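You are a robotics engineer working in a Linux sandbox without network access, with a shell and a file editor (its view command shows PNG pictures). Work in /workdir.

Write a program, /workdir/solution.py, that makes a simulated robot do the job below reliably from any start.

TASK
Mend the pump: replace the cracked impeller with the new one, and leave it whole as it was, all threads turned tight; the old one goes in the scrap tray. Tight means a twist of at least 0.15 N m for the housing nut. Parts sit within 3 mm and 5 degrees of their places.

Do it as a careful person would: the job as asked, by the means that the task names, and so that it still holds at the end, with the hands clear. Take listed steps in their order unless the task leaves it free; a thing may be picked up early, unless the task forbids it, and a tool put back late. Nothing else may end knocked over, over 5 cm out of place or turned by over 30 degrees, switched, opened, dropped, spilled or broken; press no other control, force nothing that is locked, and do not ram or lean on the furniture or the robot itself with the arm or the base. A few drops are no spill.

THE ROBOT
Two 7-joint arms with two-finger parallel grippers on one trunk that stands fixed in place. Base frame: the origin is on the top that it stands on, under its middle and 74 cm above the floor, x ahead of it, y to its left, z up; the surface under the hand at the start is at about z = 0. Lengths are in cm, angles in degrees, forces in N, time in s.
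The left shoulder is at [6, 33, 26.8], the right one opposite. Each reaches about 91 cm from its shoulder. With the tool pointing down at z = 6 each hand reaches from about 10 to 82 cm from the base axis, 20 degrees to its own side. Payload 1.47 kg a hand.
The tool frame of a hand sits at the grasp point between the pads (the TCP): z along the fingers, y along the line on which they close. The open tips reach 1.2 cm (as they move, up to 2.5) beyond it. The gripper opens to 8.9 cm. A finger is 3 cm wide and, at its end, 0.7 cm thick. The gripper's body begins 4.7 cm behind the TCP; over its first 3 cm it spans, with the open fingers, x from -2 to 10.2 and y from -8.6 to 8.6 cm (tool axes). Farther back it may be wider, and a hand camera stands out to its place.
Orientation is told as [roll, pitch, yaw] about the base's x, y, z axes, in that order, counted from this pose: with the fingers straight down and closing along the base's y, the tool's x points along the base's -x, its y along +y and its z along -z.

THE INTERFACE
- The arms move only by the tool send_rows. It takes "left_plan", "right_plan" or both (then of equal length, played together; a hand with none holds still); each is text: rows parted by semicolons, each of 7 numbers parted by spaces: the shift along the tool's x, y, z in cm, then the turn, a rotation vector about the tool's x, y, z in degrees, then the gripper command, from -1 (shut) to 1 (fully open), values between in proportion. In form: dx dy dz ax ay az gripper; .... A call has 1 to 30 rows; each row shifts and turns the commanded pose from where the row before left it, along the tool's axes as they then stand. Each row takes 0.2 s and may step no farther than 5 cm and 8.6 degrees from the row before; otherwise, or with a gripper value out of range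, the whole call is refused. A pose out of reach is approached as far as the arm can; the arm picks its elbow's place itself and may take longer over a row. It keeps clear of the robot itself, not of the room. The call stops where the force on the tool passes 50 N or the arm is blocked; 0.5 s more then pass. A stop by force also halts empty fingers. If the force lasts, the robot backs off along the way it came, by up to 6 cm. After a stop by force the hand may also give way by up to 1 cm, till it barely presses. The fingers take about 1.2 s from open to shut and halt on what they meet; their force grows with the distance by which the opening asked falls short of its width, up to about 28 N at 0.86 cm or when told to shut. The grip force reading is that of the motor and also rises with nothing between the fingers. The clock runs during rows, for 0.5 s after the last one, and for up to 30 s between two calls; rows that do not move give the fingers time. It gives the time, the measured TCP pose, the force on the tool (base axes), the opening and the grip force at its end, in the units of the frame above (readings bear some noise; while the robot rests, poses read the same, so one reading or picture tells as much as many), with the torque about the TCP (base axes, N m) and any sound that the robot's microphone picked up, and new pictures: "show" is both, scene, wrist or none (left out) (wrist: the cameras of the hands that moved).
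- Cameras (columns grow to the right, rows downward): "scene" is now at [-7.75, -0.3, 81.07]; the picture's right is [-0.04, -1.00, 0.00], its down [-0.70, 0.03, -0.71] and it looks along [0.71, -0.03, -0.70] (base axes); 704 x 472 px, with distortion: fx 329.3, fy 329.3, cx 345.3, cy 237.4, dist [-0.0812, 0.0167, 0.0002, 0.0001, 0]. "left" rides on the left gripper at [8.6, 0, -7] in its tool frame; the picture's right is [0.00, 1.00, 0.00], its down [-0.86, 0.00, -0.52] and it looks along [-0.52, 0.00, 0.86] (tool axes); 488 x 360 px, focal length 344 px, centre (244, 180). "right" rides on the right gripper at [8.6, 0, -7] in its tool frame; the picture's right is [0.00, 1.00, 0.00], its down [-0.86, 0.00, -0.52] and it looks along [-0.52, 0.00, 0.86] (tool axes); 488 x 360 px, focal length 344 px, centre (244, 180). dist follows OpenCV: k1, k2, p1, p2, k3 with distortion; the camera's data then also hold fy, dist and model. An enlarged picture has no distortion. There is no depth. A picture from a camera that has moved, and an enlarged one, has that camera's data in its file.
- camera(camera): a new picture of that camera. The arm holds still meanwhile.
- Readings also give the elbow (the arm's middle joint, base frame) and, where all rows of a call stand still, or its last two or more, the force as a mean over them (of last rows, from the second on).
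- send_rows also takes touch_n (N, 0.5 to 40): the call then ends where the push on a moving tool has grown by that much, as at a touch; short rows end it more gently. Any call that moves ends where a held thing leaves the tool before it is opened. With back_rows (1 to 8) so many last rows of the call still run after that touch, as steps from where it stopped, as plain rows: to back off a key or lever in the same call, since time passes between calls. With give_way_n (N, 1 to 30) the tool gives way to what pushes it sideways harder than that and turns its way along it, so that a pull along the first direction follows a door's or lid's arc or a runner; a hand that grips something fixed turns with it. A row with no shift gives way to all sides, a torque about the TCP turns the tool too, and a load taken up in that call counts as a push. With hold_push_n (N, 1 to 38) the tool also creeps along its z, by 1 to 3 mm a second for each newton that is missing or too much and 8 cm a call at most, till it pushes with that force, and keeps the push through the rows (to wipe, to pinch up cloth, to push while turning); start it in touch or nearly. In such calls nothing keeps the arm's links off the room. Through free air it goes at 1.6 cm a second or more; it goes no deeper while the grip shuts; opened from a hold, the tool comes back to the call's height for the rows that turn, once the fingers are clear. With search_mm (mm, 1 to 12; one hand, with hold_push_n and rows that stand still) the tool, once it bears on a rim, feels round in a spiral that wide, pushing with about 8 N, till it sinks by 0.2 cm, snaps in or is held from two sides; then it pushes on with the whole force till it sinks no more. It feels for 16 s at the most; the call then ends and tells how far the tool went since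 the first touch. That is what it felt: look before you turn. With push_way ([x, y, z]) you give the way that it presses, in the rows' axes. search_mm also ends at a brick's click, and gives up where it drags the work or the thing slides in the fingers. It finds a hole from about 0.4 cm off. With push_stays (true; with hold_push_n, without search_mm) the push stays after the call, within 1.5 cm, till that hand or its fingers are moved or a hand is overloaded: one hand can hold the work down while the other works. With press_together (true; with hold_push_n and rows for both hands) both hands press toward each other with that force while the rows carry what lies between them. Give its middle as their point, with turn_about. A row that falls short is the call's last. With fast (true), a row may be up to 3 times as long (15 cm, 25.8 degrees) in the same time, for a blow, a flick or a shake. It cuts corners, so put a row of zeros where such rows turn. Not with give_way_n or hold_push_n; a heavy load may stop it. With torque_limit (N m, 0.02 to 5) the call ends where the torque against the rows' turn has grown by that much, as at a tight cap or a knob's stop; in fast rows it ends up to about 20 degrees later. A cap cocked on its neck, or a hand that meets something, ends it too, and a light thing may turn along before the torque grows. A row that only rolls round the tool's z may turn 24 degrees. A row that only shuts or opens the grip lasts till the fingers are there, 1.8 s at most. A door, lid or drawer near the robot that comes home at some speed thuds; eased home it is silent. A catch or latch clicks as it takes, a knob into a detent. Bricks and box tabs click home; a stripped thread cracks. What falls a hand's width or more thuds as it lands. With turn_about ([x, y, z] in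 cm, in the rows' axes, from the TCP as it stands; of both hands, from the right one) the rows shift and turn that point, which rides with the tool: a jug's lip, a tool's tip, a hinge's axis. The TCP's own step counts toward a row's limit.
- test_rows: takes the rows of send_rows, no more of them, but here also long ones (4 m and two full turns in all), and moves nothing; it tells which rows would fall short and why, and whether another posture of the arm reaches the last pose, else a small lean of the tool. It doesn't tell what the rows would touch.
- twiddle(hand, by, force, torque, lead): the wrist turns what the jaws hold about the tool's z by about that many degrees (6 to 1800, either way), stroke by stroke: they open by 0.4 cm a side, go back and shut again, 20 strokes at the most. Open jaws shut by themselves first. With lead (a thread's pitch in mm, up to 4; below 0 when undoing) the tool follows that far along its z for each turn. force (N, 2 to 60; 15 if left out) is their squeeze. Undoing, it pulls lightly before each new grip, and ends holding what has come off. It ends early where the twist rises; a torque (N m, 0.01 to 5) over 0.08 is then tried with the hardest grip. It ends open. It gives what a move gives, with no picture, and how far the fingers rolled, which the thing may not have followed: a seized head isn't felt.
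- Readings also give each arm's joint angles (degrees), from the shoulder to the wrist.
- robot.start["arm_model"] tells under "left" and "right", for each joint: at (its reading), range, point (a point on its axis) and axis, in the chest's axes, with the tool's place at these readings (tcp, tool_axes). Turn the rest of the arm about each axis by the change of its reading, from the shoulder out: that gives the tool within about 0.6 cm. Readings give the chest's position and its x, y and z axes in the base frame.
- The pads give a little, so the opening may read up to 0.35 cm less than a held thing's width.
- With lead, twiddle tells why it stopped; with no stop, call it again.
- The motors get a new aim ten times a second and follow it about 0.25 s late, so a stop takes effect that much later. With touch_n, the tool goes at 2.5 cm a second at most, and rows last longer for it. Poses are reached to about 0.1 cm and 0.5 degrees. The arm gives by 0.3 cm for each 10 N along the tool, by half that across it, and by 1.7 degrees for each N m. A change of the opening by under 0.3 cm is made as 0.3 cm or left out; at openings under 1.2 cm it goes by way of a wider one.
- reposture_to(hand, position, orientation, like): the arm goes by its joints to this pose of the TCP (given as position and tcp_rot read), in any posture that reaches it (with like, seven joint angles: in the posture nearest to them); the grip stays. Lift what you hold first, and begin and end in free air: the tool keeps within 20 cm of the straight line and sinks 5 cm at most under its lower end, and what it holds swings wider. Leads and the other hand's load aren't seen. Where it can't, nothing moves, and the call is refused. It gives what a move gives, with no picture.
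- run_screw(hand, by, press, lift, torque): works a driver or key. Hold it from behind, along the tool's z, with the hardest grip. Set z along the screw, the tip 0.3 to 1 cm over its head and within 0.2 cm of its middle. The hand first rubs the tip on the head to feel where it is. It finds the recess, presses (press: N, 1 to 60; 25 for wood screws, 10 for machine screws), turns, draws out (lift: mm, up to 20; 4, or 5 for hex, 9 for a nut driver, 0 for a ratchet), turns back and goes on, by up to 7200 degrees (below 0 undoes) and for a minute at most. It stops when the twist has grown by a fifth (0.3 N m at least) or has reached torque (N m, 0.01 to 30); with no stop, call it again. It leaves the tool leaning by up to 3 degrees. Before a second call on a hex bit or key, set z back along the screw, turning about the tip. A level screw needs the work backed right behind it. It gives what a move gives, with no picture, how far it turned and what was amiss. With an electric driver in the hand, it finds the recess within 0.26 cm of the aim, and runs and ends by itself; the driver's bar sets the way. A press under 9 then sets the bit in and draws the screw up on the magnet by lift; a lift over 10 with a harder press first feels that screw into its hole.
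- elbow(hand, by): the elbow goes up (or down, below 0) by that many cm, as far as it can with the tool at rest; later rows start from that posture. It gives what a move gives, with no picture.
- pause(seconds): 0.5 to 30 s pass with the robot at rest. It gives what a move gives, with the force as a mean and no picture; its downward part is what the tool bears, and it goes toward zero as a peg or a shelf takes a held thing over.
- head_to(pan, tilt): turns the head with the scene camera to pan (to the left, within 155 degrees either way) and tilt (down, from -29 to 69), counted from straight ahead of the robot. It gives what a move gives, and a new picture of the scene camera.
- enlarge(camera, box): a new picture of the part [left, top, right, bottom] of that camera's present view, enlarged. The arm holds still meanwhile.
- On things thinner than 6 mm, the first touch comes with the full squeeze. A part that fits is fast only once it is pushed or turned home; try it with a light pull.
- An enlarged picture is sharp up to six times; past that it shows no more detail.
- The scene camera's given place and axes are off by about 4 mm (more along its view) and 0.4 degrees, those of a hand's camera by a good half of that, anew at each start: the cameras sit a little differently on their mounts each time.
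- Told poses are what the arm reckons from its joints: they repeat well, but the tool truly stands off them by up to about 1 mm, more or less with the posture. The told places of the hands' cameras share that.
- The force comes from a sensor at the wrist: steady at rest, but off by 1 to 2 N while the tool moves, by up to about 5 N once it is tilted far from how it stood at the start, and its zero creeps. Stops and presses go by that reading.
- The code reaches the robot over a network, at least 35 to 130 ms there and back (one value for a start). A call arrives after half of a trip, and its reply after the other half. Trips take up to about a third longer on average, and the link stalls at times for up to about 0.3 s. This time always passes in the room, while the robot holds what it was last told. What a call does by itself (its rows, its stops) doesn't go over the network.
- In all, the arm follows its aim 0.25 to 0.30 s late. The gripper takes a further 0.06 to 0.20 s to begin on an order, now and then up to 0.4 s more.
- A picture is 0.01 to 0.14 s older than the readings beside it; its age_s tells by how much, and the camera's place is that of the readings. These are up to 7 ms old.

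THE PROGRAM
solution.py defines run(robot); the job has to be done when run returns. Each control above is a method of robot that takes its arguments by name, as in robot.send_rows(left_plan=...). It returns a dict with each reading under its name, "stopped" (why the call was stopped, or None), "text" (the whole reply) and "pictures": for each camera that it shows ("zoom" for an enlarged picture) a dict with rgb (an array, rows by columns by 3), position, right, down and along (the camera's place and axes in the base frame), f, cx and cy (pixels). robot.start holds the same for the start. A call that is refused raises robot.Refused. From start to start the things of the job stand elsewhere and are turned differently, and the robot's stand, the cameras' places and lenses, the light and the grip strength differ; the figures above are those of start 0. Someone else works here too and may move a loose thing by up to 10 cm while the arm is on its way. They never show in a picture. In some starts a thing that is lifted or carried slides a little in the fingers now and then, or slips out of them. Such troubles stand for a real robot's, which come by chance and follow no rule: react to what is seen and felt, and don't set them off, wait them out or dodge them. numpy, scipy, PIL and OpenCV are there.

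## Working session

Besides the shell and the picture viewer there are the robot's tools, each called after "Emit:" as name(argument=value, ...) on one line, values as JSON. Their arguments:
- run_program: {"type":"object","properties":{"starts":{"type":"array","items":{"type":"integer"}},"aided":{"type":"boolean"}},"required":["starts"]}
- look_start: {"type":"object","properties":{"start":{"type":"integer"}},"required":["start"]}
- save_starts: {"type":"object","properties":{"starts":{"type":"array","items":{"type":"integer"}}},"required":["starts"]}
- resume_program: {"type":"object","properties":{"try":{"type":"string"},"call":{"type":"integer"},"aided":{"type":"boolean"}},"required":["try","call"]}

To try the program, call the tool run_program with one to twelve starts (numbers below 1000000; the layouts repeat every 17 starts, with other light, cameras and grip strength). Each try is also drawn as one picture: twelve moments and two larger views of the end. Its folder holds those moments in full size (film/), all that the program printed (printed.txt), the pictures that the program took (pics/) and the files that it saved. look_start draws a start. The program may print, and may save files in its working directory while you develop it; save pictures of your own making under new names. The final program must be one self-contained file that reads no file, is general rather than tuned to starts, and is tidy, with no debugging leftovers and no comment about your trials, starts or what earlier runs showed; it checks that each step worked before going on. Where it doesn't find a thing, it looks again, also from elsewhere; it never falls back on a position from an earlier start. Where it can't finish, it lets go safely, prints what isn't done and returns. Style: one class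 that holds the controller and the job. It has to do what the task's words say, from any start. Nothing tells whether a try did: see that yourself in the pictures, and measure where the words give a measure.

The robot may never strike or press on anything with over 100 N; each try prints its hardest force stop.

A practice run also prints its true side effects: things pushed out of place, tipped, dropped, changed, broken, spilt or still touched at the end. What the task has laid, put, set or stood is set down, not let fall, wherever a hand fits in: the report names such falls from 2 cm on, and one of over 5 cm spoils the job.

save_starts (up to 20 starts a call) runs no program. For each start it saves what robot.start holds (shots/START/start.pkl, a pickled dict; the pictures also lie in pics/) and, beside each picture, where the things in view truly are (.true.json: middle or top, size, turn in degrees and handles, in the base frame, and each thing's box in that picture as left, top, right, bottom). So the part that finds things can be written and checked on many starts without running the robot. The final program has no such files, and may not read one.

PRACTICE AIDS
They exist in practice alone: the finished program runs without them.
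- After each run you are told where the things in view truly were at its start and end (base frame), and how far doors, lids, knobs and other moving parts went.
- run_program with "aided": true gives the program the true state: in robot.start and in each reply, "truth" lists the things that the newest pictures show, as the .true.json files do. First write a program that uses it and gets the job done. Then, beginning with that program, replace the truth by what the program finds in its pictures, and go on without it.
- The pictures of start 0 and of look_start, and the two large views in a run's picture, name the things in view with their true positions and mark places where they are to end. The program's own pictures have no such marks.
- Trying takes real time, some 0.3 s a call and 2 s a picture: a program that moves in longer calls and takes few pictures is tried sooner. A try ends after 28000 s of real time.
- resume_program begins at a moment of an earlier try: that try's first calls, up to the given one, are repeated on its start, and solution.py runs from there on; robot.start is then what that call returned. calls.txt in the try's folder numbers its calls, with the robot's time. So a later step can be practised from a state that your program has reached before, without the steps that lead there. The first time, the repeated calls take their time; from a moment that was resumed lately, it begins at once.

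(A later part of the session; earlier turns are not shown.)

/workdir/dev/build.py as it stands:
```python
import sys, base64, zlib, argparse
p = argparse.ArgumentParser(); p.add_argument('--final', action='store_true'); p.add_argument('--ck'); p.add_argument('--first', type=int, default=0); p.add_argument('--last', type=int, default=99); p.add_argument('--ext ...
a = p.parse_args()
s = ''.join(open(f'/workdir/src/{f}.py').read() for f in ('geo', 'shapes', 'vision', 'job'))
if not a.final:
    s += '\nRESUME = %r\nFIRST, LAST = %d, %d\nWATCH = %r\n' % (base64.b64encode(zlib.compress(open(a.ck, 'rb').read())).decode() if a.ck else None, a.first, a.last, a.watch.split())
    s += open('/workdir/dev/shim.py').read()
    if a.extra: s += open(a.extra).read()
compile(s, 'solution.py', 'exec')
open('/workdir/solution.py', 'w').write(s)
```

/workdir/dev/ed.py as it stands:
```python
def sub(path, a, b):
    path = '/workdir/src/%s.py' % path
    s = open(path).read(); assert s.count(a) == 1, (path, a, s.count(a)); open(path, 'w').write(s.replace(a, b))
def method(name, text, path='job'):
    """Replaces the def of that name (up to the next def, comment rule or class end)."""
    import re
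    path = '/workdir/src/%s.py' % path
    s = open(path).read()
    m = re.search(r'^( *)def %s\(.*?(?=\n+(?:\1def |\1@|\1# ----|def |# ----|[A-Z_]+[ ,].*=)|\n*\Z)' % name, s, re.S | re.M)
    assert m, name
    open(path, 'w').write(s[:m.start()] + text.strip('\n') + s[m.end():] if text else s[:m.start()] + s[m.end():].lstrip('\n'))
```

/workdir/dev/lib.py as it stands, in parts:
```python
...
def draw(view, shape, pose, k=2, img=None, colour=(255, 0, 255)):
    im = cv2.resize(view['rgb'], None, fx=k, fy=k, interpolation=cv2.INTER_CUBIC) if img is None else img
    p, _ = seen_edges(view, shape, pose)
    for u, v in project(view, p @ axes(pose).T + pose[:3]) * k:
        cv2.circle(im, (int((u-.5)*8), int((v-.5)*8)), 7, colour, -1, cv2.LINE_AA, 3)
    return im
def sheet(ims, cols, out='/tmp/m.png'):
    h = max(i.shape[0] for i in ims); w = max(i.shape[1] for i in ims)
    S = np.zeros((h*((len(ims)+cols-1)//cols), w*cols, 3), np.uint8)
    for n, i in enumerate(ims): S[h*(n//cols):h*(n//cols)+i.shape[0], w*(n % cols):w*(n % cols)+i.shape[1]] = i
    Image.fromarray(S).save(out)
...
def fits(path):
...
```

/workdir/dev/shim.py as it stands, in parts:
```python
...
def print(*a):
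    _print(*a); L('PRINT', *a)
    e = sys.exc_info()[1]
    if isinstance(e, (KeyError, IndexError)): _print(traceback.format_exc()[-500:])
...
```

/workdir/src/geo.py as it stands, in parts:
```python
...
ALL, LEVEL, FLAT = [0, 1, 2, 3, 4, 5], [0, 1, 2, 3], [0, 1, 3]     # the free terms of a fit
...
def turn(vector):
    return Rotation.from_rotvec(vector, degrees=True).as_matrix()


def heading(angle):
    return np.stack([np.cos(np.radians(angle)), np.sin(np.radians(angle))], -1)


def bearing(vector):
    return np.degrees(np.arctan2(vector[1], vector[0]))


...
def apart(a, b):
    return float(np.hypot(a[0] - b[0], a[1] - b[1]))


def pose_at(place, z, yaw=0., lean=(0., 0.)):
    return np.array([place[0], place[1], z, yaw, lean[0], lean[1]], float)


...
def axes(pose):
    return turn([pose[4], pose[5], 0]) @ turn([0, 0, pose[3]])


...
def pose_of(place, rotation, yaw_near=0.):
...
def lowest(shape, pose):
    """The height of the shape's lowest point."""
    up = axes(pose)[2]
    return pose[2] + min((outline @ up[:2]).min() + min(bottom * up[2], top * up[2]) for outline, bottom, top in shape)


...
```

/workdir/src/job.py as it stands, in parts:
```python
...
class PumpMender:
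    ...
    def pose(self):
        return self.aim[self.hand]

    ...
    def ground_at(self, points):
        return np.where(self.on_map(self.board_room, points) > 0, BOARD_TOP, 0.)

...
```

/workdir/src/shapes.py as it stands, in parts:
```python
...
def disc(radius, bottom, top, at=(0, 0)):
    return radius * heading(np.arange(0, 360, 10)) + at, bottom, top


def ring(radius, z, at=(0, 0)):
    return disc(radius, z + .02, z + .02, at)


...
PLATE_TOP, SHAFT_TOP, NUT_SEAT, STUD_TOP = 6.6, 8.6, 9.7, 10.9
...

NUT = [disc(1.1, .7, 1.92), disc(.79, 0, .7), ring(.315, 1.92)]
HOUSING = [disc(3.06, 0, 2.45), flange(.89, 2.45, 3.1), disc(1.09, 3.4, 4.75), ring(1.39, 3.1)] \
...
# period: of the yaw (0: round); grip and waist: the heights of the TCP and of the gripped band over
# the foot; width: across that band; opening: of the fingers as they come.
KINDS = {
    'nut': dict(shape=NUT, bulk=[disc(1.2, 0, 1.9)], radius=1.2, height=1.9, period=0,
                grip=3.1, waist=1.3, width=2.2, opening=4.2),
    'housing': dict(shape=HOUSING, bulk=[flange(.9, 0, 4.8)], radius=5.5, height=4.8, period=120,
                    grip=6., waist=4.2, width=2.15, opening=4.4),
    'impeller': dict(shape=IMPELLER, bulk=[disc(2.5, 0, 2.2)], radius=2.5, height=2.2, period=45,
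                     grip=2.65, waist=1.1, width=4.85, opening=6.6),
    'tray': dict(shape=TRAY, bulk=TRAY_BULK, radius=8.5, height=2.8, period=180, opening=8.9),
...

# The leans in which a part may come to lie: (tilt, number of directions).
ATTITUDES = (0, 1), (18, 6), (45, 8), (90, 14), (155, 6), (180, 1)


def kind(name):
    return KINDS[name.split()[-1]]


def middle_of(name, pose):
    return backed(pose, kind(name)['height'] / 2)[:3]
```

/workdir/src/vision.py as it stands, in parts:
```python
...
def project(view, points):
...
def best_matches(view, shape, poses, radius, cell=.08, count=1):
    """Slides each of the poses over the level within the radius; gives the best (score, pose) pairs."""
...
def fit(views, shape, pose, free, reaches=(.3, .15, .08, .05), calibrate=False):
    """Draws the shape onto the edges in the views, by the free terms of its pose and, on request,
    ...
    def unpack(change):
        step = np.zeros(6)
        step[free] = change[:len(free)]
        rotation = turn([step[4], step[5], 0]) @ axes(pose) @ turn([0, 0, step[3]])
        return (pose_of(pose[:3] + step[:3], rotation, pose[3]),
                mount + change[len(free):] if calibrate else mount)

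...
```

```bash
cd /workdir && python3 dev/build.py --final && cat dev/rec.py dev/ev.py && for s in 121 122 124 127; do echo "=== $s"; python3 dev/rec.py runs/027_start$s | cut -c1-170 | head -40; done
```

```text
import sys, re
# the log from the first drop on, in short
d = sys.argv[1]; key = sys.argv[2] if len(sys.argv) > 2 else 'nut'; on = False; n = 0
for l in open(d + '/log.txt'):
    if l.startswith('DROP') or 'slipped' in l: on = True
    if not on: continue
    l = re.sub(r' +', ' ', l.strip())
    if l.startswith('TRUTH'):
        t = [x for x in l[6:].split('; ') if key in x and not re.search(r', 11\.5\] t0', x)]
        if t: print('  T', '; '.join(t))
    elif l.startswith('match') and ' pump ' not in l: print('  ', re.sub(r'moved \[.*?\] ', '', l))
    elif l.startswith(('DROP', 'PRINT', 'goal', '> pick_up', '> set_down', '> look_round', 'EXC', '==')) or 'out of reach' in l or 'stopped' in l: print(l[:150])
import sys, re, numpy as np
# unusual events: shifts in the fingers, things found elsewhere, weak matches, stops
for d in sys.argv[1:]:
    out = []; prev = ''; step = ''; call = ''
    for l in open(d + '/log.txt'):
        if l.startswith('== step'): step = l.split()[2]
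        m = re.match(r'\s+(\d+) send', l)
        if m: call = m[1]
        m = re.match(r'\s+match (\d+) (.*?) r (\S+) \[(.*?)\] q (\S+) moved \[(.*?)\]', l)
        if m:
            mv = np.array(m[6].split(), float); q = float(m[5]); p = np.array(m[4].split(), float)
            if prev.startswith('> see_held') and (np.linalg.norm(mv) > .3 or q < .8): out.append('s%s c%s #%s held %s %s q%.2f lean %s' % (step, call, m[1], m[2], mv, q, p[4:].round()))
            elif int(step) > 0 and not prev.startswith('> see_held') and (np.hypot(*mv[:2]) > .7 or q < .72): out.append('s%s c%s #%s %s r%s %s q%.2f' % (step, call, m[1], m[2], m[3], mv[:2].round(1), q))
        if l.startswith('PRINT') and 'end' not in l[:10]: out.append('s%s c%s %s' % (step, call, l[6:].strip().split(': ')[-1]))
        if ' send ' in l and re.search(r"\['(?!stopped in row \d+ \(\w+ hand\): (TOUCH|the torque))(?!the \w+ tool went)", l): out.append('s%s c%s %s' % (step, call, l[l.rindex("['"):].strip()[:90]))
        if not l.startswith('    TRUTH'): prev = l
    seen = []; [seen.append(o) for o in out if o not in seen]
    print(d.split('/')[-1], ' | '.join(seen[:14]))
=== 121
DROP first nut [ 36.98 -4.18 16.96 -74.67 0.02 -0.1 ]
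  T housing nut [37.0, -4.2, 1.9] t0 y-4.0
PRINT To take off the first nut: the first nut slipped out of the fingers.
> pick_up first nut
goal [ 36.98 -4.18 15.9 -120. 0. 0. ] cost 0.0
   match 12 first nut r 3 [ 36.98 -4.2 0.9 -71.92 0. 0. ] q 0.96 0.0s n 1
goal [ 36.98 -4.2 4. -171.92 0. 0. ] cost 0.0
   match 13 first nut r 1 [ 37. -4.18 0.9 -72.83 0. 0. ] q 0.95 0.0s n 1
DROP first nut [ 37.06 -4.15 2.16 -72.83 0. 0. ]
  T housing nut [37.0, -4.2, 1.8] t0 y-11.0
PRINT To take off the first nut: the first nut slipped out of the fingers.
> pick_up first nut
goal [ 37.06 -4.17 15.9 -120. 0. 0. ] cost 0.0
  T housing nut [37.0, -4.2, 1.9] t0 y-11.0
   match 14 first nut r 3 [ 37.04 -4.2 0.9 -72.03 0. 0. ] q 0.91 0.0s n 1
   match 15 first nut r 3 [ 37.03 -4.34 0.57 -73.92 -0.86 -1.91] q 0.94 0.5s n 36
goal [ 37.04 -4.2 4. -92.03 0. 0. ] cost 0.059
   match 16 first nut r 1 [ 37.03 -4.19 0.9 -69.71 0. 0. ] q 0.95 0.0s n 1
> set_down
  T housing nut [37.0, -4.2, 4.8] t0 y-11.0
   match 17 first nut r 0.8 [ 37.04 -4.14 3.89 -70.11 1.63 0.04] q 0.93 0.0s n 3
goal [ 38. 1.05 4.04 -111.97 0. 0. ] cost 0.03
130 send 174.3 r [38.0, 1.09, 3.98] [0.1, -0.1, -112.2] F [-0.4, 0.0, 0.5] Tz 0.01 w 2.23 j7 -12.0 foot -9.76 {'touch_n': 2} ['stopped in row 13 (righ
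== step 2 fetch call 132
> pick_up first nut
goal [ 38.01 1.03 15.84 -90. 0. 0. ] cost 0.0
  T housing nut [38.0, 1.1, 1.9] t0 y-32.0
   match 18 first nut r 3 [ 38. 1.08 0.84 -89.02 -0.13 -0.05] q 0.94 0.0s n 1
goal [ 38. 1.08 3.94 -109.02 -0.13 -0.05] cost 0.212
   match 19 first nut r 1 [ 38.01 1.07 0.84 -88.39 -0.13 -0.05] q 0.97 0.0s n 1
  T housing nut [38.0, 1.1, 4.8] t0 y-32.0
   match 20 first nut r 0.8 [ 38.1 1.1 3.86 -87.91 1.09 -0.86] q 0.98 0.0s n 3
PRINT fetched True
PRINT end 187.9
=== 122
DROP first nut [ 38.02 -20.97 16.73 120.51 0.05 -0.09]
  T housing nut [38.0, -21.0, 1.9] t0 y-71.0
PRINT To take off the first nut: the first nut slipped out of the fingers.
> pick_up first nut
goal [ 38.02 -20.96 15.9 60. 0. 0. ] cost 0.0
   match 12 first nut r 3 [ 37.99 -21.04 0.9 122.31 0. 0. ] q 0.94 0.0s n 1
goal [ 37.99 -21.04 4. 122.31 0. 0. ] cost 0.0
   match 13 first nut r 1 [ 38.01 -21.06 0.9 123.12 0. 0. ] q 1.00 0.0s n 1
DROP first nut [ 38.08 -21.05 2.15 123.12 0. 0. ]
  T housing nut [38.0, -21.1, 1.9] t0 y-81.0
PRINT To take off the first nut: the first nut slipped out of the fingers.
> pick_up first nut
goal [ 38.05 -21.07 15.9 120. 0. 0. ] cost 0.0
   match 14 first nut r 3 [ 38.03 -21.08 0.9 120.95 0. 0. ] q 0.95 0.0s n 1
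goal [ 38.03 -21.08 4. 120.95 0. 0. ] cost 0.0
   match 15 first nut r 1 [ 38.05 -21.08 0.9 122.55 0. 0. ] q 1.00 0.0s n 1
> set_down
  T housing nut [38.0, -21.0, 4.9] t0 y-82.0
   match 16 first nut r 0.8 [ 38. -21.06 3.89 123.41 -1.68 -0.32] q 1.00 0.0s n 3
goal [ 38.02 -21. 4.02 116.26 0. 0. ] cost 0.0
135 send 193.7 l [38.04, -21.06, 4.01] [0.1, 0.0, 116.0] F [-0.1, -0.2, 0.5] Tz 0.0 w 2.12 j7 4.2 foot -9.71 {'touch_n': 2} ['stopped in row 14 (left 
== step 2 fetch call 137
> pick_up first nut
goal [ 38.02 -21.06 15.89 120. 0. 0. ] cost 0.0
  T housing nut [38.0, -21.1, 1.9] t0 y-87.0
   match 17 first nut r 3 [ 38.01 -21.06 0.89 120.78 -0.04 0.09] q 0.94 0.0s n 1
goal [ 38.01 -21.06 3.99 120.78 -0.04 0.09] cost 0.01
   match 18 first nut r 1 [ 38.03 -21.07 0.89 122.76 -0.04 0.09] q 1.00 0.0s n 1
  T housing nut [38.0, -21.1, 4.9] t0 y-82.0
   match 19 first nut r 0.8 [ 38.04 -21.04 3.87 123.62 -1.8 -1.06] q 0.99 0.0s n 3
PRINT fetched True
PRINT end 208.1
=== 124
DROP first nut [ 43.28 0.86 16.79 270.5 -0.29 -0.12]
  T housing nut [43.4, 0.9, 1.9] t0 y67.0
PRINT To take off the first nut: the first nut slipped out of the fingers.
> pick_up first nut
goal [ 43.26 0.87 15.9 240. 0. 0. ] cost 0.0
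   match 12 first nut r 3 [ 43.38 0.97 0.9 270.52 0. 0. ] q 0.96 0.0s n 1
goal [ 43.38 0.97 4. 230.52 0. 0. ] cost 0.0
   match 13 first nut r 1 [ 43.39 0.91 0.9 269.76 0. 0. ] q 0.97 0.0s n 1
DROP first nut [ 43.39 0.94 2.16 269.76 0. 0. ]
  T housing nut [43.4, 1.0, 1.8] t0 y66.0
PRINT To take off the first nut: the first nut slipped out of the fingers.
> pick_up first nut
goal [ 43.4 0.92 15.9 270. 0. 0. ] cost 0.0
  T housing nut [43.4, 1.0, 1.9] t0 y66.0
   match 14 first nut r 3 [ 43.45 0.9 0.9 270.13 0. 0. ] q 0.96 0.0s n 1
goal [ 43.45 0.9 4. 250.13 0. 0. ] cost 0.058
   match 15 first nut r 1 [ 43.42 0.94 0.9 266.83 0. 0. ] q 0.97 0.0s n 1
> set_down
  T housing nut [43.4, 1.0, 4.8] t0 y66.0
   match 16 first nut r 0.8 [ 43.39 1. 3.87 268.82 0.89 -0.5 ] q 0.96 0.1s n 3
goal [ 43.99 1.02 4.07 281.04 0. 0. ] cost 0.009
132 send 174.2 l [44.02, 0.99, 4.03] [0.0, 0.2, -78.7] F [0.0, -0.2, 0.1] Tz 0.01 w 2.26 j7 147.5 foot -9.74 {'touch_n': 2} ['stopped in row 14 (left 
== step 2 fetch call 134
> pick_up first nut
goal [ 44.02 0.98 15.86 270. 0. 0. ] cost 0.0
  T housing nut [44.0, 1.1, 1.9] t0 y97.0
   match 17 first nut r 3 [ 44. 1.04 0.86 301.56 0.2 0.04] q 0.91 0.0s n 1
   match 18 first nut r 3 [ 43.98 -0.06 -0.08 297.11 -19.92 0.3 ] q 0.98 0.5s n 36
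goal None cost
goal None cost
PRINT To fetch: no hand finds a way to the first nut.
> pick_up first nut
goal [ 43.98 -0.06 14.92 270. 0. 0. ] cost 0.0
   match 25 first nut r 3 [ 44.04 0.22 0.2 295.8 -16.28 -1.2 ] q 0.98 0.0s n 1
goal [ 44.21 0.9 3.21 236.82 -9.87 6.3 ] cost 15.813
   match 26 first nut r 1 [ 44.04 0.22 0.2 295.8 -16.28 -1.2 ] q 0.00 0.0s n 1
   match 27 first nut r 1 [ 44.01 1.04 0.83 299.14 1.02 -0.41] q 1.00 0.4s n 36
  T housing nut [44.0, 1.2, 4.9] t1 y97.0
   match 28 first nut r 0.8 [ 44.02 1.21 3.91 301.01 0.68 -1.56] q 0.98 0.0s n 3
> set_down
=== 127
DROP first nut [ 60.01 -13.06 16.56 -29.8 0.14 0.04]
  T housing nut [59.9, -13.0, 1.9] t0 y-39.0
PRINT To take off the first nut: the first nut slipped out of the fingers.
> pick_up first nut
goal [ 60.01 -13.05 15.9 -90. 0. 0. ] cost 0.0
   match 12 first nut r 3 [ 60.01 -13.03 0.9 -28.83 0. 0. ] q 0.97 0.1s n 1
goal [ 60.01 -13.03 4. -148.83 0. 0. ] cost 0.238
   match 13 first nut r 1 [ 60.02 -13.05 0.9 -28. 0. 0. ] q 0.95 0.0s n 1
DROP first nut [ 60.03 -13.05 2.1 -28. -0.09 -0.05]
108 send 150.8 r [60.1, -12.74, 5.75] [-0.4, 0.2, -148.6] F [-0.5, 0.3, 1.1] Tz -0.01 w 0.0 j7 -38.4 ['stopped in row 1 (right hand): the held thing l
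  T housing nut [60.3, -13.4, 2.0] t19 y-35.0
PRINT To take off the first nut: the first nut slipped out of the fingers.
> pick_up first nut
goal [ 60.1 -12.72 15.9 -90. 0. 0. ] cost 0.0
  T housing nut [60.1, -13.1, 1.9] t0 y-36.0
   match 14 first nut r 3 [ 60.2 -13.06 0.9 -28.72 0. 0. ] q 0.95 0.0s n 1
goal [ 60.2 -13.06 4. -28.72 0. 0. ] cost 0.186
   match 15 first nut r 1 [ 60.21 -13.04 0.9 -26.98 0. 0. ] q 0.96 0.0s n 1
> set_down
  T housing nut [60.1, -13.1, 4.9] t0 y-36.0
   match 16 first nut r 0.8 [ 60.24 -13.06 3.94 -28.97 0.85 1.33] q 0.98 0.0s n 3
goal [45.93 -0.99 4.03 0.86 0. 0. ] cost 0.0
130 send 176.4 r [45.94, -0.95, 4.02] [-0.1, -0.2, 0.7] F [-0.3, -0.2, 0.6] Tz 0.0 w 2.28 j7 -155.4 foot -9.71 {'touch_n': 2} ['stopped in row 13 (rig
== step 2 fetch call 132
> pick_up first nut
goal [46.02 -0.97 15.89 0. 0. 0. ] cost 0.0
  T housing nut [45.9, -1.0, 1.9] t0 y-7.0
   match 17 first nut r 3 [46.02 -0.93 0.89 1.14 -0.1 -0.2 ] q 0.96 0.0s n 1
goal [46.01 -0.93 3.99 1.14 -0.1 -0.2 ] cost 0.022
   match 18 first nut r 1 [46. -0.95 0.89 3.09 -0.1 -0.2 ] q 0.96 0.0s n 1
  T housing nut [45.9, -1.0, 4.8] t0 y-8.0
   match 19 first nut r 0.8 [45.92 -0.97 3.94 4.87 0.05 1.02] q 0.97 0.1s n 3
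PRINT fetched True
PRINT end 189.0
```

Emit:
run_program(starts=[205,210])

```text
start 205: the program ran to its end; ended at 1193 s after 863 calls; force stops 0; side effects: none; picture: runs/028_start205/film.png
truly, at the start (base frame, cm): impeller middle [73.8, 11.4, 2.0], turned 71.0 degrees; pump housing middle [60.0, -2.2, 9.9], turned -180.0 degrees; housing nut middle [60.0, -5.6, 11.5], turned -180.0 degrees; housing nut middle [64.0, 1.3, 11.5], turned -180.0 degrees; housing nut middle [56.0, 1.3, 11.5], turned -180.0 degrees; scrap tray top [81.5, -9.0, 1.3], turned -180.0 degrees; water pump body middle [60.0, -1.0, 6.4], turned -180.0 degrees; striped t-shirt middle [47.0, -31.8, 3.9], its own corners (two of the hem, then the upper outer ends) [[46.5, -39.9, 0.6], [44.7, -32.3, 0.5], [56.8, -30.2, 0.5], [39.7, -37.9, 0.7]], the middle of its top edge [52.3, -22.8, 0.5], 17% lying open; water pump kit board middle [60.0, -3.0, 0.5], turned -180.0 degrees; white washing basket middle [48.0, -32.7, 4.5], turned 180.0 degrees
truly, at the end (base frame, cm): impeller middle [60.2, -0.8, 8.6], turned -180.0 degrees; pump housing middle [60.3, -2.0, 9.9], turned 180.0 degrees; housing nut middle [60.2, -5.4, 11.5], turned -47.0 degrees; housing nut middle [64.2, 1.5, 11.5], turned -41.0 degrees; housing nut middle [56.2, 1.5, 11.5], turned -159.0 degrees; cracked impeller middle [81.8, -9.0, 2.4], turned 61.0 degrees; scrap tray top [81.6, -8.9, 1.3], turned 180.0 degrees; blue enamel mug middle [33.4, -79.8, 16.0], turned -30.0 degrees; red enamel mug middle [15.5, -81.6, 16.0], turned -160.0 degrees; egg middle [55.0, -77.0, 14.1], turned 20.0 degrees; striped t-shirt middle [47.0, -31.8, 3.9], its own corners (two of the hem, then the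 upper outer ends) [[46.5, -39.9, 0.6], [44.7, -32.3, 0.5], [56.8, -30.2, 0.5], [39.7, -37.9, 0.7]], the middle of its top edge [52.3, -22.8, 0.5], 17% lying open; long gas lighter middle [-3.3, -75.0, 13.2], turned 0.0 degrees; white washing basket middle [48.0, -32.7, 4.5], turned 180.0 degrees
To put the old impeller in the scrap tray: the old impeller slipped out of the fingers.
The pump is mended.

start 210: the program ran to its end; ended at 1270 s after 926 calls; force stops 0; side effects: none; picture: runs/028_start210/film.png
truly, at the start (base frame, cm): impeller middle [11.8, -10.8, 1.7], turned -125.0 degrees; pump housing middle [27.2, -20.0, 9.9], turned -90.0 degrees; housing nut middle [30.6, -20.0, 11.5], turned -90.0 degrees; housing nut middle [23.7, -16.0, 11.5], turned -90.0 degrees; housing nut middle [23.7, -24.0, 11.5], turned -90.0 degrees; scrap tray top [25.7, -1.8, 1.3], turned 62.0 degrees; water pump leaflet middle [57.1, 6.3, 13.3], turned -89.0 degrees; striped t-shirt middle [56.9, -33.0, 3.9], its own corners (two of the hem, then the upper outer ends) [[64.9, -33.4, 0.6], [57.3, -35.3, 0.5], [55.2, -23.2, 0.5], [62.9, -40.3, 0.7]], the middle of its top edge [47.8, -27.7, 0.5], 17% lying open; white washing basket middle [57.7, -32.0, 4.5], turned -90.0 degrees; scrap tray middle [25.7, -1.8, 2.3], turned 62.0 degrees; water pump body middle [26.0, -20.0, 6.4], turned -90.0 degrees; water pump kit board middle [28.0, -20.0, 0.5], turned -90.0 degrees
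truly, at the end (base frame, cm): pump housing middle [26.8, -20.0, 9.9], turned -89.0 degrees; housing nut middle [30.2, -19.9, 11.6], turned 33.0 degrees; housing nut middle [23.2, -16.0, 11.6], turned -85.0 degrees; housing nut middle [37.9, -5.0, 1.9], turned 22.0 degrees; cracked impeller middle [25.5, -1.9, 2.4], turned -90.0 degrees; scrap tray top [25.5, -1.9, 1.3], turned 62.0 degrees
To take off the third nut: the left hand did not get through.
To take off the housing: the housing slipped out of the fingers.
To run the second nut down: no hand finds a way to the second nut.
To screw the third nut tight: the third nut is not where it was seen.
To screw the third nut tight: the third nut is not where it was seen.
To screw the third nut tight: the third nut is not where it was seen.
To screw the third nut tight: the third nut is not where it was seen.
To screw the third nut tight: no hand finds a way to the third nut.
To screw the third nut tight: the third nut is not where it was seen.
To screw the third nut tight: the third nut is not where it was seen.
To screw the third nut tight: the third nut is not where it was seen.
Not done: screw the third nut tight; screw the second nut tight; screw the first nut tight; take the hands clear.
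```

```bash
cd /workdir && ls runs/028_start210 runs/028_start210/pics | head -30 && ls runs/028_start210/pics | wc -l && ls runs/028_start210/pics | tail -12
```

```text
runs/028_start210:
calls.txt
film
film.png
pics
printed.txt
solution.py

runs/028_start210/pics:
000_left.json
000_left.png
000_right.json
000_right.png
000_scene.json
000_scene.png
008_scene.json
008_scene.png
009_zoom.json
009_zoom.png
010_zoom.json
010_zoom.png
017_zoom.json
017_zoom.png
020_zoom.json
020_zoom.png
026_zoom.json
026_zoom.png
029_zoom.json
029_zoom.png
033_zoom.json
196
959_zoom.json
959_zoom.png
964_zoom.json
964_zoom.png
969_zoom.json
969_zoom.png
975_zoom.json
975_zoom.png
979_zoom.json
979_zoom.png
983_zoom.json
983_zoom.png
```

View /workdir/runs/028_start210/film.png

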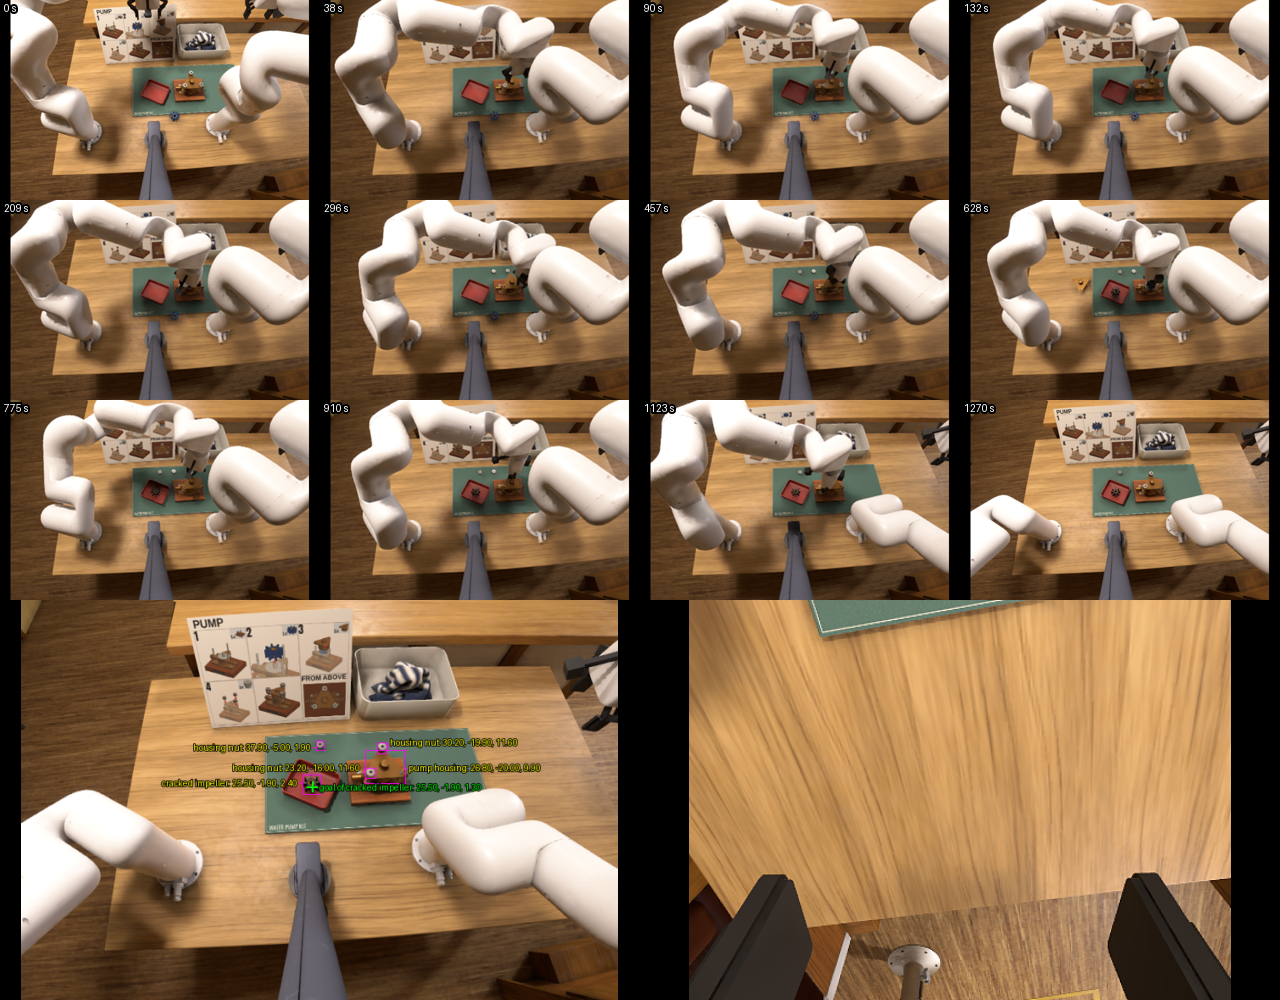

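```bash
cd /workdir && cat > /tmp/a.py <<'E'
exec(open('dev/lib.py').read())
ims=[]
for run in ('027_start126','027_start123'):
    F=[d for d in fits('runs/'+run) if 'nut' in d['name'] and d['n']>11]
    seen=set()
    for d in F:
        key=tuple(np.round(d['view']['eye'],1))+(round(d['view']['f']),)
        if key in seen: continue
        seen.add(key); 
        v=d['view']; c=project(v,middle_of(d['name'],d['pose'])); s=v['f']/np.linalg.norm(v['eye']-d['pose'][:3])*2.4
        M=np.array([[100/s,0,100-c[0]*100/s],[0,100/s,100-c[1]*100/s]])
        im=cv2.warpAffine(v['rgb'],M,(200,200),flags=cv2.INTER_CUBIC)
        cv2.putText(im,'%s #%d'%(run[-3:],d['n']),(2,12),0,.45,(255,255,0))
        ims.append(im)
print(len(ims)); sheet(ims[:36],6)
E
python3 /tmp/a.py; grep -n "left the tool\|held thing" runs/028_start2*/calls.txt | head; head -5 runs/028_start210/calls.txt
```

```text
26
1 0.1 s test_rows
2 5.5 s send_rows
3 5.6 s test_rows
4 8.3 s send_rows
5 8.4 s test_rows
```

View /tmp/m.png

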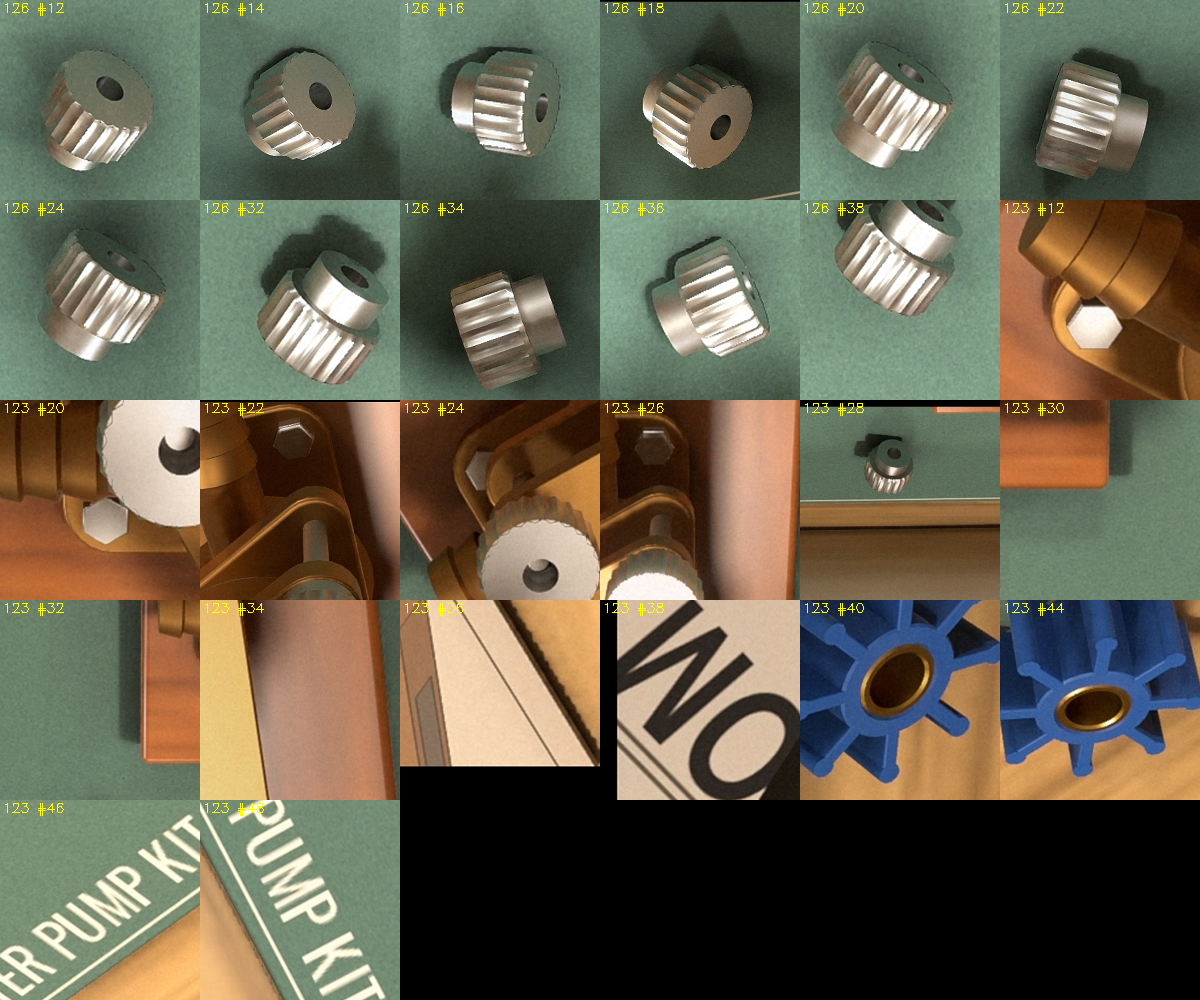

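```bash
cd /workdir && cp -r src /tmp/src_v2 && python3 - <<'E'
exec(open('dev/ed.py').read())
sub('vision', "rotation = turn([step[4], step[5], 0]) @ axes(pose) @ turn([0, 0, step[3]])\n        return (pose_of(pose[:3] + step[:3], rotation, pose[3]),", "rotation = turn(step[[4, 5, 3]]) @ axes(pose)\n        return (pose_of(pose[:3] + step[:3], rotation, pose[3]),")
sub('shapes', "ring(.315, 1.92)]", "ring(.315, 1.92), disc(.315, -.02, .1)]")
E
cat > /tmp/b.py <<'E'
exec(open('dev/lib.py').read())
def rest(name, guess, eye, lean, g):
    part=kind(name); pose=pose_at((0,0),0,0,lean)
    z=middle_of(name,pose)[2]-lowest(part['shape'],pose)+g
    ray=middle_of(name,guess)-eye; mid=eye+ray*(z-eye[2])/ray[2]
    return pose+[*(mid-middle_of(name,pose)),0,0,0]
def classes(v,guess,radius,g=.9):
    out=[]
    for ang,cnt in ((0,1),(180,1),(90,18)):
        found=[]
        for lean in ang*heading(np.arange(cnt)*360/cnt):
            found+=best_matches(v,NUT,[rest('nut',guess,v['eye'],lean,g)],radius,.06)
        found.sort(key=lambda x:-x[0])
        r=[fit([v],NUT,p,FLAT)[:2]+(s,) for s,p in found[:4]]
        p,q,s=max(r,key=lambda x:x[1])
        s2=best_matches(v,NUT,[p],.1,.06)[0][0]
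        out.append((ang,q,s2,p))
    return out
if __name__=='__main__':
  for run,lo,hi in (('027_start126',12,38),('027_start123',28,28),('027_start124',12,27),('027_start121',12,19)):
    seen=set()
    for d in fits('runs/'+run):
        if 'nut' not in d['name'] or not lo<=d['n']<=hi or d['held']: continue
        v=d['view']; key=tuple(np.round(v['eye'],1))+(round(v['f']),)
        if key in seen: continue
        seen.add(key)
        r=classes(v,d['guess'],d['radius'])
        b=max(r,key=lambda x:x[1])
        print(run[-3:],d['n'],' '.join('t%d q%.2f s%.2f |'%x[:3] for x in r),middle_of('nut',b[3]).round(2),'dir %.0f'%bearing(axes(b[3])[:,2]))
E
python3 /tmp/b.py
```

```text
126 12 t0 q0.64 s0.22 | t180 q0.64 s0.16 | t90 q0.71 s0.22 | [38.66 -4.13  2.  ] dir -27
126 14 t0 q0.77 s0.37 | t180 q0.69 s0.27 | t90 q0.81 s0.25 | [38.65 -3.6   2.  ] dir -28
126 16 t0 q0.69 s0.33 | t180 q0.75 s0.33 | t90 q0.78 s0.28 | [38.61 -4.03  2.  ] dir 153
126 18 t0 q0.85 s0.30 | t180 q0.76 s0.19 | t90 q0.85 s0.34 | [38.71 -3.59  1.87] dir 0
126 20 t0 q0.79 s0.28 | t180 q0.65 s0.21 | t90 q0.96 s0.39 | [38.7  -3.87  2.  ] dir 57
126 22 t0 q0.90 s0.39 | t180 q0.91 s0.33 | t90 q0.99 s0.56 | [38.72 -3.9   2.  ] dir 57
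126 24 t0 q0.81 s0.26 | t180 q0.73 s0.21 | t90 q0.78 s0.24 | [39.02 -3.25  1.87] dir 0
126 32 t0 q0.71 s0.30 | t180 q0.73 s0.27 | t90 q0.96 s0.49 | [38.74 -3.9   2.  ] dir 56
126 34 t0 q0.85 s0.34 | t180 q0.89 s0.20 | t90 q0.98 s0.46 | [38.72 -3.89  2.  ] dir 57
126 36 t0 q0.80 s0.35 | t180 q0.69 s0.26 | t90 q0.93 s0.45 | [38.67 -3.87  2.  ] dir 55
126 38 t0 q0.79 s0.35 | t180 q0.81 s0.25 | t90 q0.98 s0.49 | [38.74 -3.91  2.  ] dir 57
123 28 t0 q0.43 s0.02 | t180 q0.45 s0.02 | t90 q0.48 s-0.06 | [ 53.21 -17.83   2.  ] dir -135
124 12 t0 q0.89 s0.73 | t180 q0.54 s0.42 | t90 q0.54 s0.30 | [43.39  0.98  1.87] dir 0
124 13 t0 q0.95 s0.72 | t180 q0.54 s0.40 | t90 q0.62 s0.32 | [43.4   0.92  1.87] dir 0
124 14 t0 q0.95 s0.69 | t180 q0.56 s0.39 | t90 q0.61 s0.27 | [43.45  0.91  1.87] dir 0
124 15 t0 q0.96 s0.71 | t180 q0.57 s0.39 | t90 q0.66 s0.31 | [43.42  0.95  1.87] dir 0
124 17 t0 q0.92 s0.70 | t180 q0.52 s0.40 | t90 q0.67 s0.29 | [44.    1.06  1.87] dir 0
124 25 t0 q0.89 s0.69 | t180 q0.55 s0.40 | t90 q0.56 s0.28 | [44.    1.06  1.87] dir 0
124 26 t0 q1.00 s0.67 | t180 q0.59 s0.31 | t90 q0.72 s0.32 | [44.04  1.08  1.87] dir 0
121 12 t0 q0.96 s0.68 | t180 q0.56 s0.39 | t90 q0.57 s0.26 | [36.98 -4.19  1.87] dir 0
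121 13 t0 q0.95 s0.58 | t180 q0.55 s0.28 | t90 q0.50 s0.24 | [37.01 -4.18  1.87] dir 0
121 14 t0 q0.93 s0.69 | t180 q0.50 s0.40 | t90 q0.56 s0.27 | [37.04 -4.2   1.87] dir 0
121 16 t0 q0.94 s0.64 | t180 q0.49 s0.33 | t90 q0.61 s0.27 | [37.02 -4.18  1.87] dir 0
121 18 t0 q0.93 s0.65 | t180 q0.53 s0.37 | t90 q0.60 s0.28 | [37.99  1.11  1.87] dir 0
121 19 t0 q0.96 s0.74 | t180 q0.51 s0.42 | t90 q0.59 s0.34 | [38.02  1.12  1.87] dir 0
```

```bash
cd /workdir && cat > /tmp/c.py <<'E'
exec(open('/tmp/b.py').read().split("if __name__")[0])
V=[];seen=set()
for d in fits('runs/027_start126'):
    if 'nut' not in d['name'] or not 12<=d['n']<=38 or d['held']: continue
    v=d['view']; key=tuple(np.round(v['eye'],1))+(round(v['f']),)
    if key in seen: continue
    seen.add(key); V.append(d)
true=pose_at((0,0),0,0,90*heading(57+90)); true[:3]+=np.array([38.72,-3.89,2.0])-middle_of('nut',true)
ims=[]
for d in V:
    v=d['view']; p,q,_=fit([v],NUT,true,FLAT); s=best_matches(v,NUT,[p],.1,.06)[0][0]
    print(d['n'],'q %.2f s %.2f'%(q,s),middle_of('nut',p).round(2),'%.0f'%bearing(axes(p)[:,2]),'guess',middle_of('nut',d['guess']).round(1),'r',d['radius'], 'f/d %.0f'%(v['f']/np.linalg.norm(v['eye']-p[:3])))
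    c=project(v,middle_of('nut',p)); k=v['f']/np.linalg.norm(v['eye']-p[:3])*2
    M=np.array([[125/k,0,125-c[0]*125/k],[0,125/k,125-c[1]*125/k]])
    ims.append(cv2.warpAffine(draw(v,NUT,p,1),M,(250,250)))
sheet(ims[:5]+[ims[6]],6)
E
python3 /tmp/c.py
```

```text
12 q 0.67 s 0.05 [38.69 -3.86  2.  ] 56 guess [38.1 -5.1  1.8] r 3 f/d 38
14 q 0.70 s 0.19 [38.65 -3.93  2.  ] 58 guess [38.8 -3.6  2. ] r 1 f/d 64
16 q 0.70 s -0.17 [38.63 -3.89  2.  ] 60 guess [38.6 -3.2  2.8] r 3 f/d 37
18 q 0.71 s 0.12 [38.62 -3.94  2.  ] 54 guess [38.3 -3.9  2.5] r 1 f/d 63
20 q 0.98 s 0.39 [38.7  -3.87  2.  ] 57 guess [38.6 -3.4  2.1] r 3 f/d 37
22 q 0.99 s 0.56 [38.72 -3.9   2.  ] 58 guess [39.1 -3.4  1.6] r 1 f/d 67
24 q 1.00 s 0.38 [38.72 -3.87  2.  ] 57 guess [38.8 -4.1  0.4] r 3 f/d 40
32 q 0.96 s 0.48 [38.74 -3.9   2.  ] 56 guess [38.8 -4.9 -0.5] r 3 f/d 42
34 q 1.00 s 0.47 [38.72 -3.89  2.  ] 57 guess [39.1 -4.   1.5] r 1 f/d 68
36 q 0.97 s 0.45 [38.71 -3.89  2.  ] 58 guess [38.2 -3.3  0.6] r 3 f/d 39
38 q 0.96 s 0.49 [38.74 -3.91  2.  ] 57 guess [39.  -4.5  0.6] r 3 f/d 40
```

View /tmp/m.png

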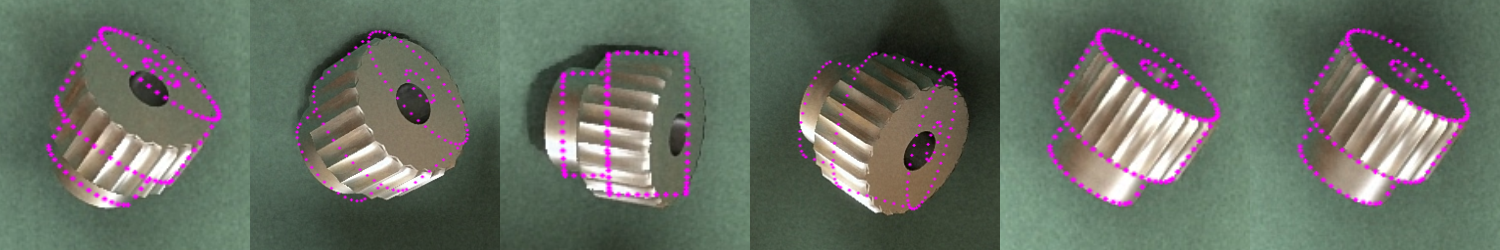

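```bash
cd /workdir && grep -h "TRUTH" runs/027_start126/log.txt runs/027_start123/log.txt | tr ';' '\n' | grep "nut" | grep -v "11.5\]" | sed 's/ *TRUTH//' | head -12; python3 - <<'E'
exec(open('dev/ed.py').read())
sub('shapes', '''# the foot; width: across that band; opening: of the fingers as they come.
''', '''# the foot; width: across that band; opening: of the fingers as they come; tilts: in which it may lie.
''')
sub('shapes', "grip=3.1, waist=1.3, width=2.2, opening=4.2),", "grip=3.1, waist=1.3, width=2.2, opening=4.2, tilts=(0, 66, 90, 180)),")
sub('shapes', "grip=6., waist=4.2, width=2.15, opening=4.4),", "grip=6., waist=4.2, width=2.15, opening=4.4, tilts=(0, 18, 45, 90)),")
sub('shapes', "grip=2.65, waist=1.1, width=4.85, opening=6.6),", "grip=2.65, waist=1.1, width=4.85, opening=6.6, tilts=(0, 18, 45, 90)),")
sub('shapes', '''

# The leans in which a part may come to lie: (tilt, number of directions).
ATTITUDES = (0, 1), (18, 6), (45, 8), (90, 14), (155, 6), (180, 1)
''', '')
method('tumbles', '''
    def restings(self, name, guess, eye):
        """The poses in which the part can lie, on the ground or on the kit, where the eye sees the guess."""
        part, ray, pump = kind(name), middle_of(name, guess) - eye, self.lying['pump']
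        levels = [(self.ground_at(guess), pump, np.inf), (pump[2] + 2, pump, 12)] \\
            + [(pump[2] + z, pump, 5 + part['radius']) for z in (PLATE_TOP, 8.3, NUT_SEAT)] \\
            + [(self.lying[other][2] + .4, self.lying[other], 9) for other in {'tray'} & set(self.lying)]
        for (level, centre, extent), angle in product(levels, part['tilts']):
            for way in np.linspace(0, 360, 1 + int(16 * np.sin(np.radians(angle))), endpoint=False):
                pose = pose_at((0, 0), 0, guess[3], angle * heading(way))
                z = level + middle_of(name, pose)[2] - lowest(part['shape'], pose)
                middle = eye + ray * (z - eye[2]) / ray[2]
                if apart(middle, centre) < extent:
                    yield pose + [*(middle - middle_of(name, pose)), 0, 0, 0]
''')
E
sed -n 300,322p src/job.py; sed -n '/def sightings/,/def calibrate/p' src/job.py
```

```text
 housing nut [30.7, -5.1, 13.4] t0 y81.0
 housing nut [38.6, -3.9, 2.0] t64 y-18.0
 housing nut [38.7, -3.9, 2.0] t90 y-33.0
 housing nut [60.2, -5.7, 13.3] t0 y-12.0
 housing nut [50.0, -12.7, 2.0] t90 y-14.0

    def calibrate(self):
        """Finds how the hand's camera truly sits, from views of the pump all round."""
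        views, poses = [], []
        self.opening[self.hand] = 8.9
        turns = np.linspace(-135, 135, 6) + middle_yaw(self.hand, self.lying['pump'])
        for k, yaw in enumerate(turns if self.pose[3] < turns.mean() else turns[::-1]):
            pump = self.lying['pump']
            if self.try_go(pose_at(pump[:2] + 2.5 * heading(yaw + 90 * (k % 3 - 1)), TRAVEL + 3 * (k % 2), yaw)):
                view = self.look_at('pump', pump, 0)
                pose, quality = self.match(view, 'pump', [pump], 3, 12)
                if quality > .4:
                    views, poses, self.lying['pump'] = views + [view], poses + [pose], pose
        if len(views) > 2:
            pose, quality, mount = fit(views, self.shape_of('pump'), np.mean(poses, 0), FLAT,
                                       (.5, .3, .15, .08, .05), calibrate=True)
            if quality > .6:
                self.lying['pump'], self.mount[self.hand] = pose, mount
                return
        self.find_pump()
        raise LookupError('the views of the pump do not agree')

    def see_pump(self, yaw):
    def sightings(self, view, name):
        """Places where the view shows the thing's colour in about its size, the likeliest first."""
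        fine = ground(MAP_MIDDLE, BOARD_TOP + 1, MAP_HALF, CELL / 2)
        seen = colours(view, fine)
        mask = coloured(name, *seen) & ~coloured('board', *seen)
        mask &= self.on_map(self.board_room if name == 'pump' else self.free_room, fine) > 0
        mask = morphed(morphed(mask, cv2.MORPH_CLOSE, 3), cv2.MORPH_OPEN, 7 if name == 'pump' else 3)
        area, found = np.pi * kind(name)['radius'] ** 2, []
        for patch in patches(mask):
            share = patch.sum() * (CELL / 2) ** 2 / area
            if .04 < share < 4:
                found.append((abs(np.log(share)), fine[patch].mean(0)))
        return [place for _, place in sorted(found, key=lambda item: item[0])]

    def spot_from_head(self, name):
        """Finds the pump or the tray in the head's camera; tells whether it did."""
        for place in self.sightings(self.scene, name)[:3]:
            view = view_of(self.enlarge('scene', self.scene, place, 15))
            pose, quality = self.match(view, name, [pose_at(place, BOARD_TOP)], 7)
            if quality > .35:
                self.lying[name] = pose
                return True
        return False

    def find_pump(self):
        self.survey()
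        if not self.spot_from_head('pump'):
            self.call('head_to', pan=self.veer / 5, tilt=55)
            raise LookupError('the pump is not in sight')

    def calibrate(self):
```

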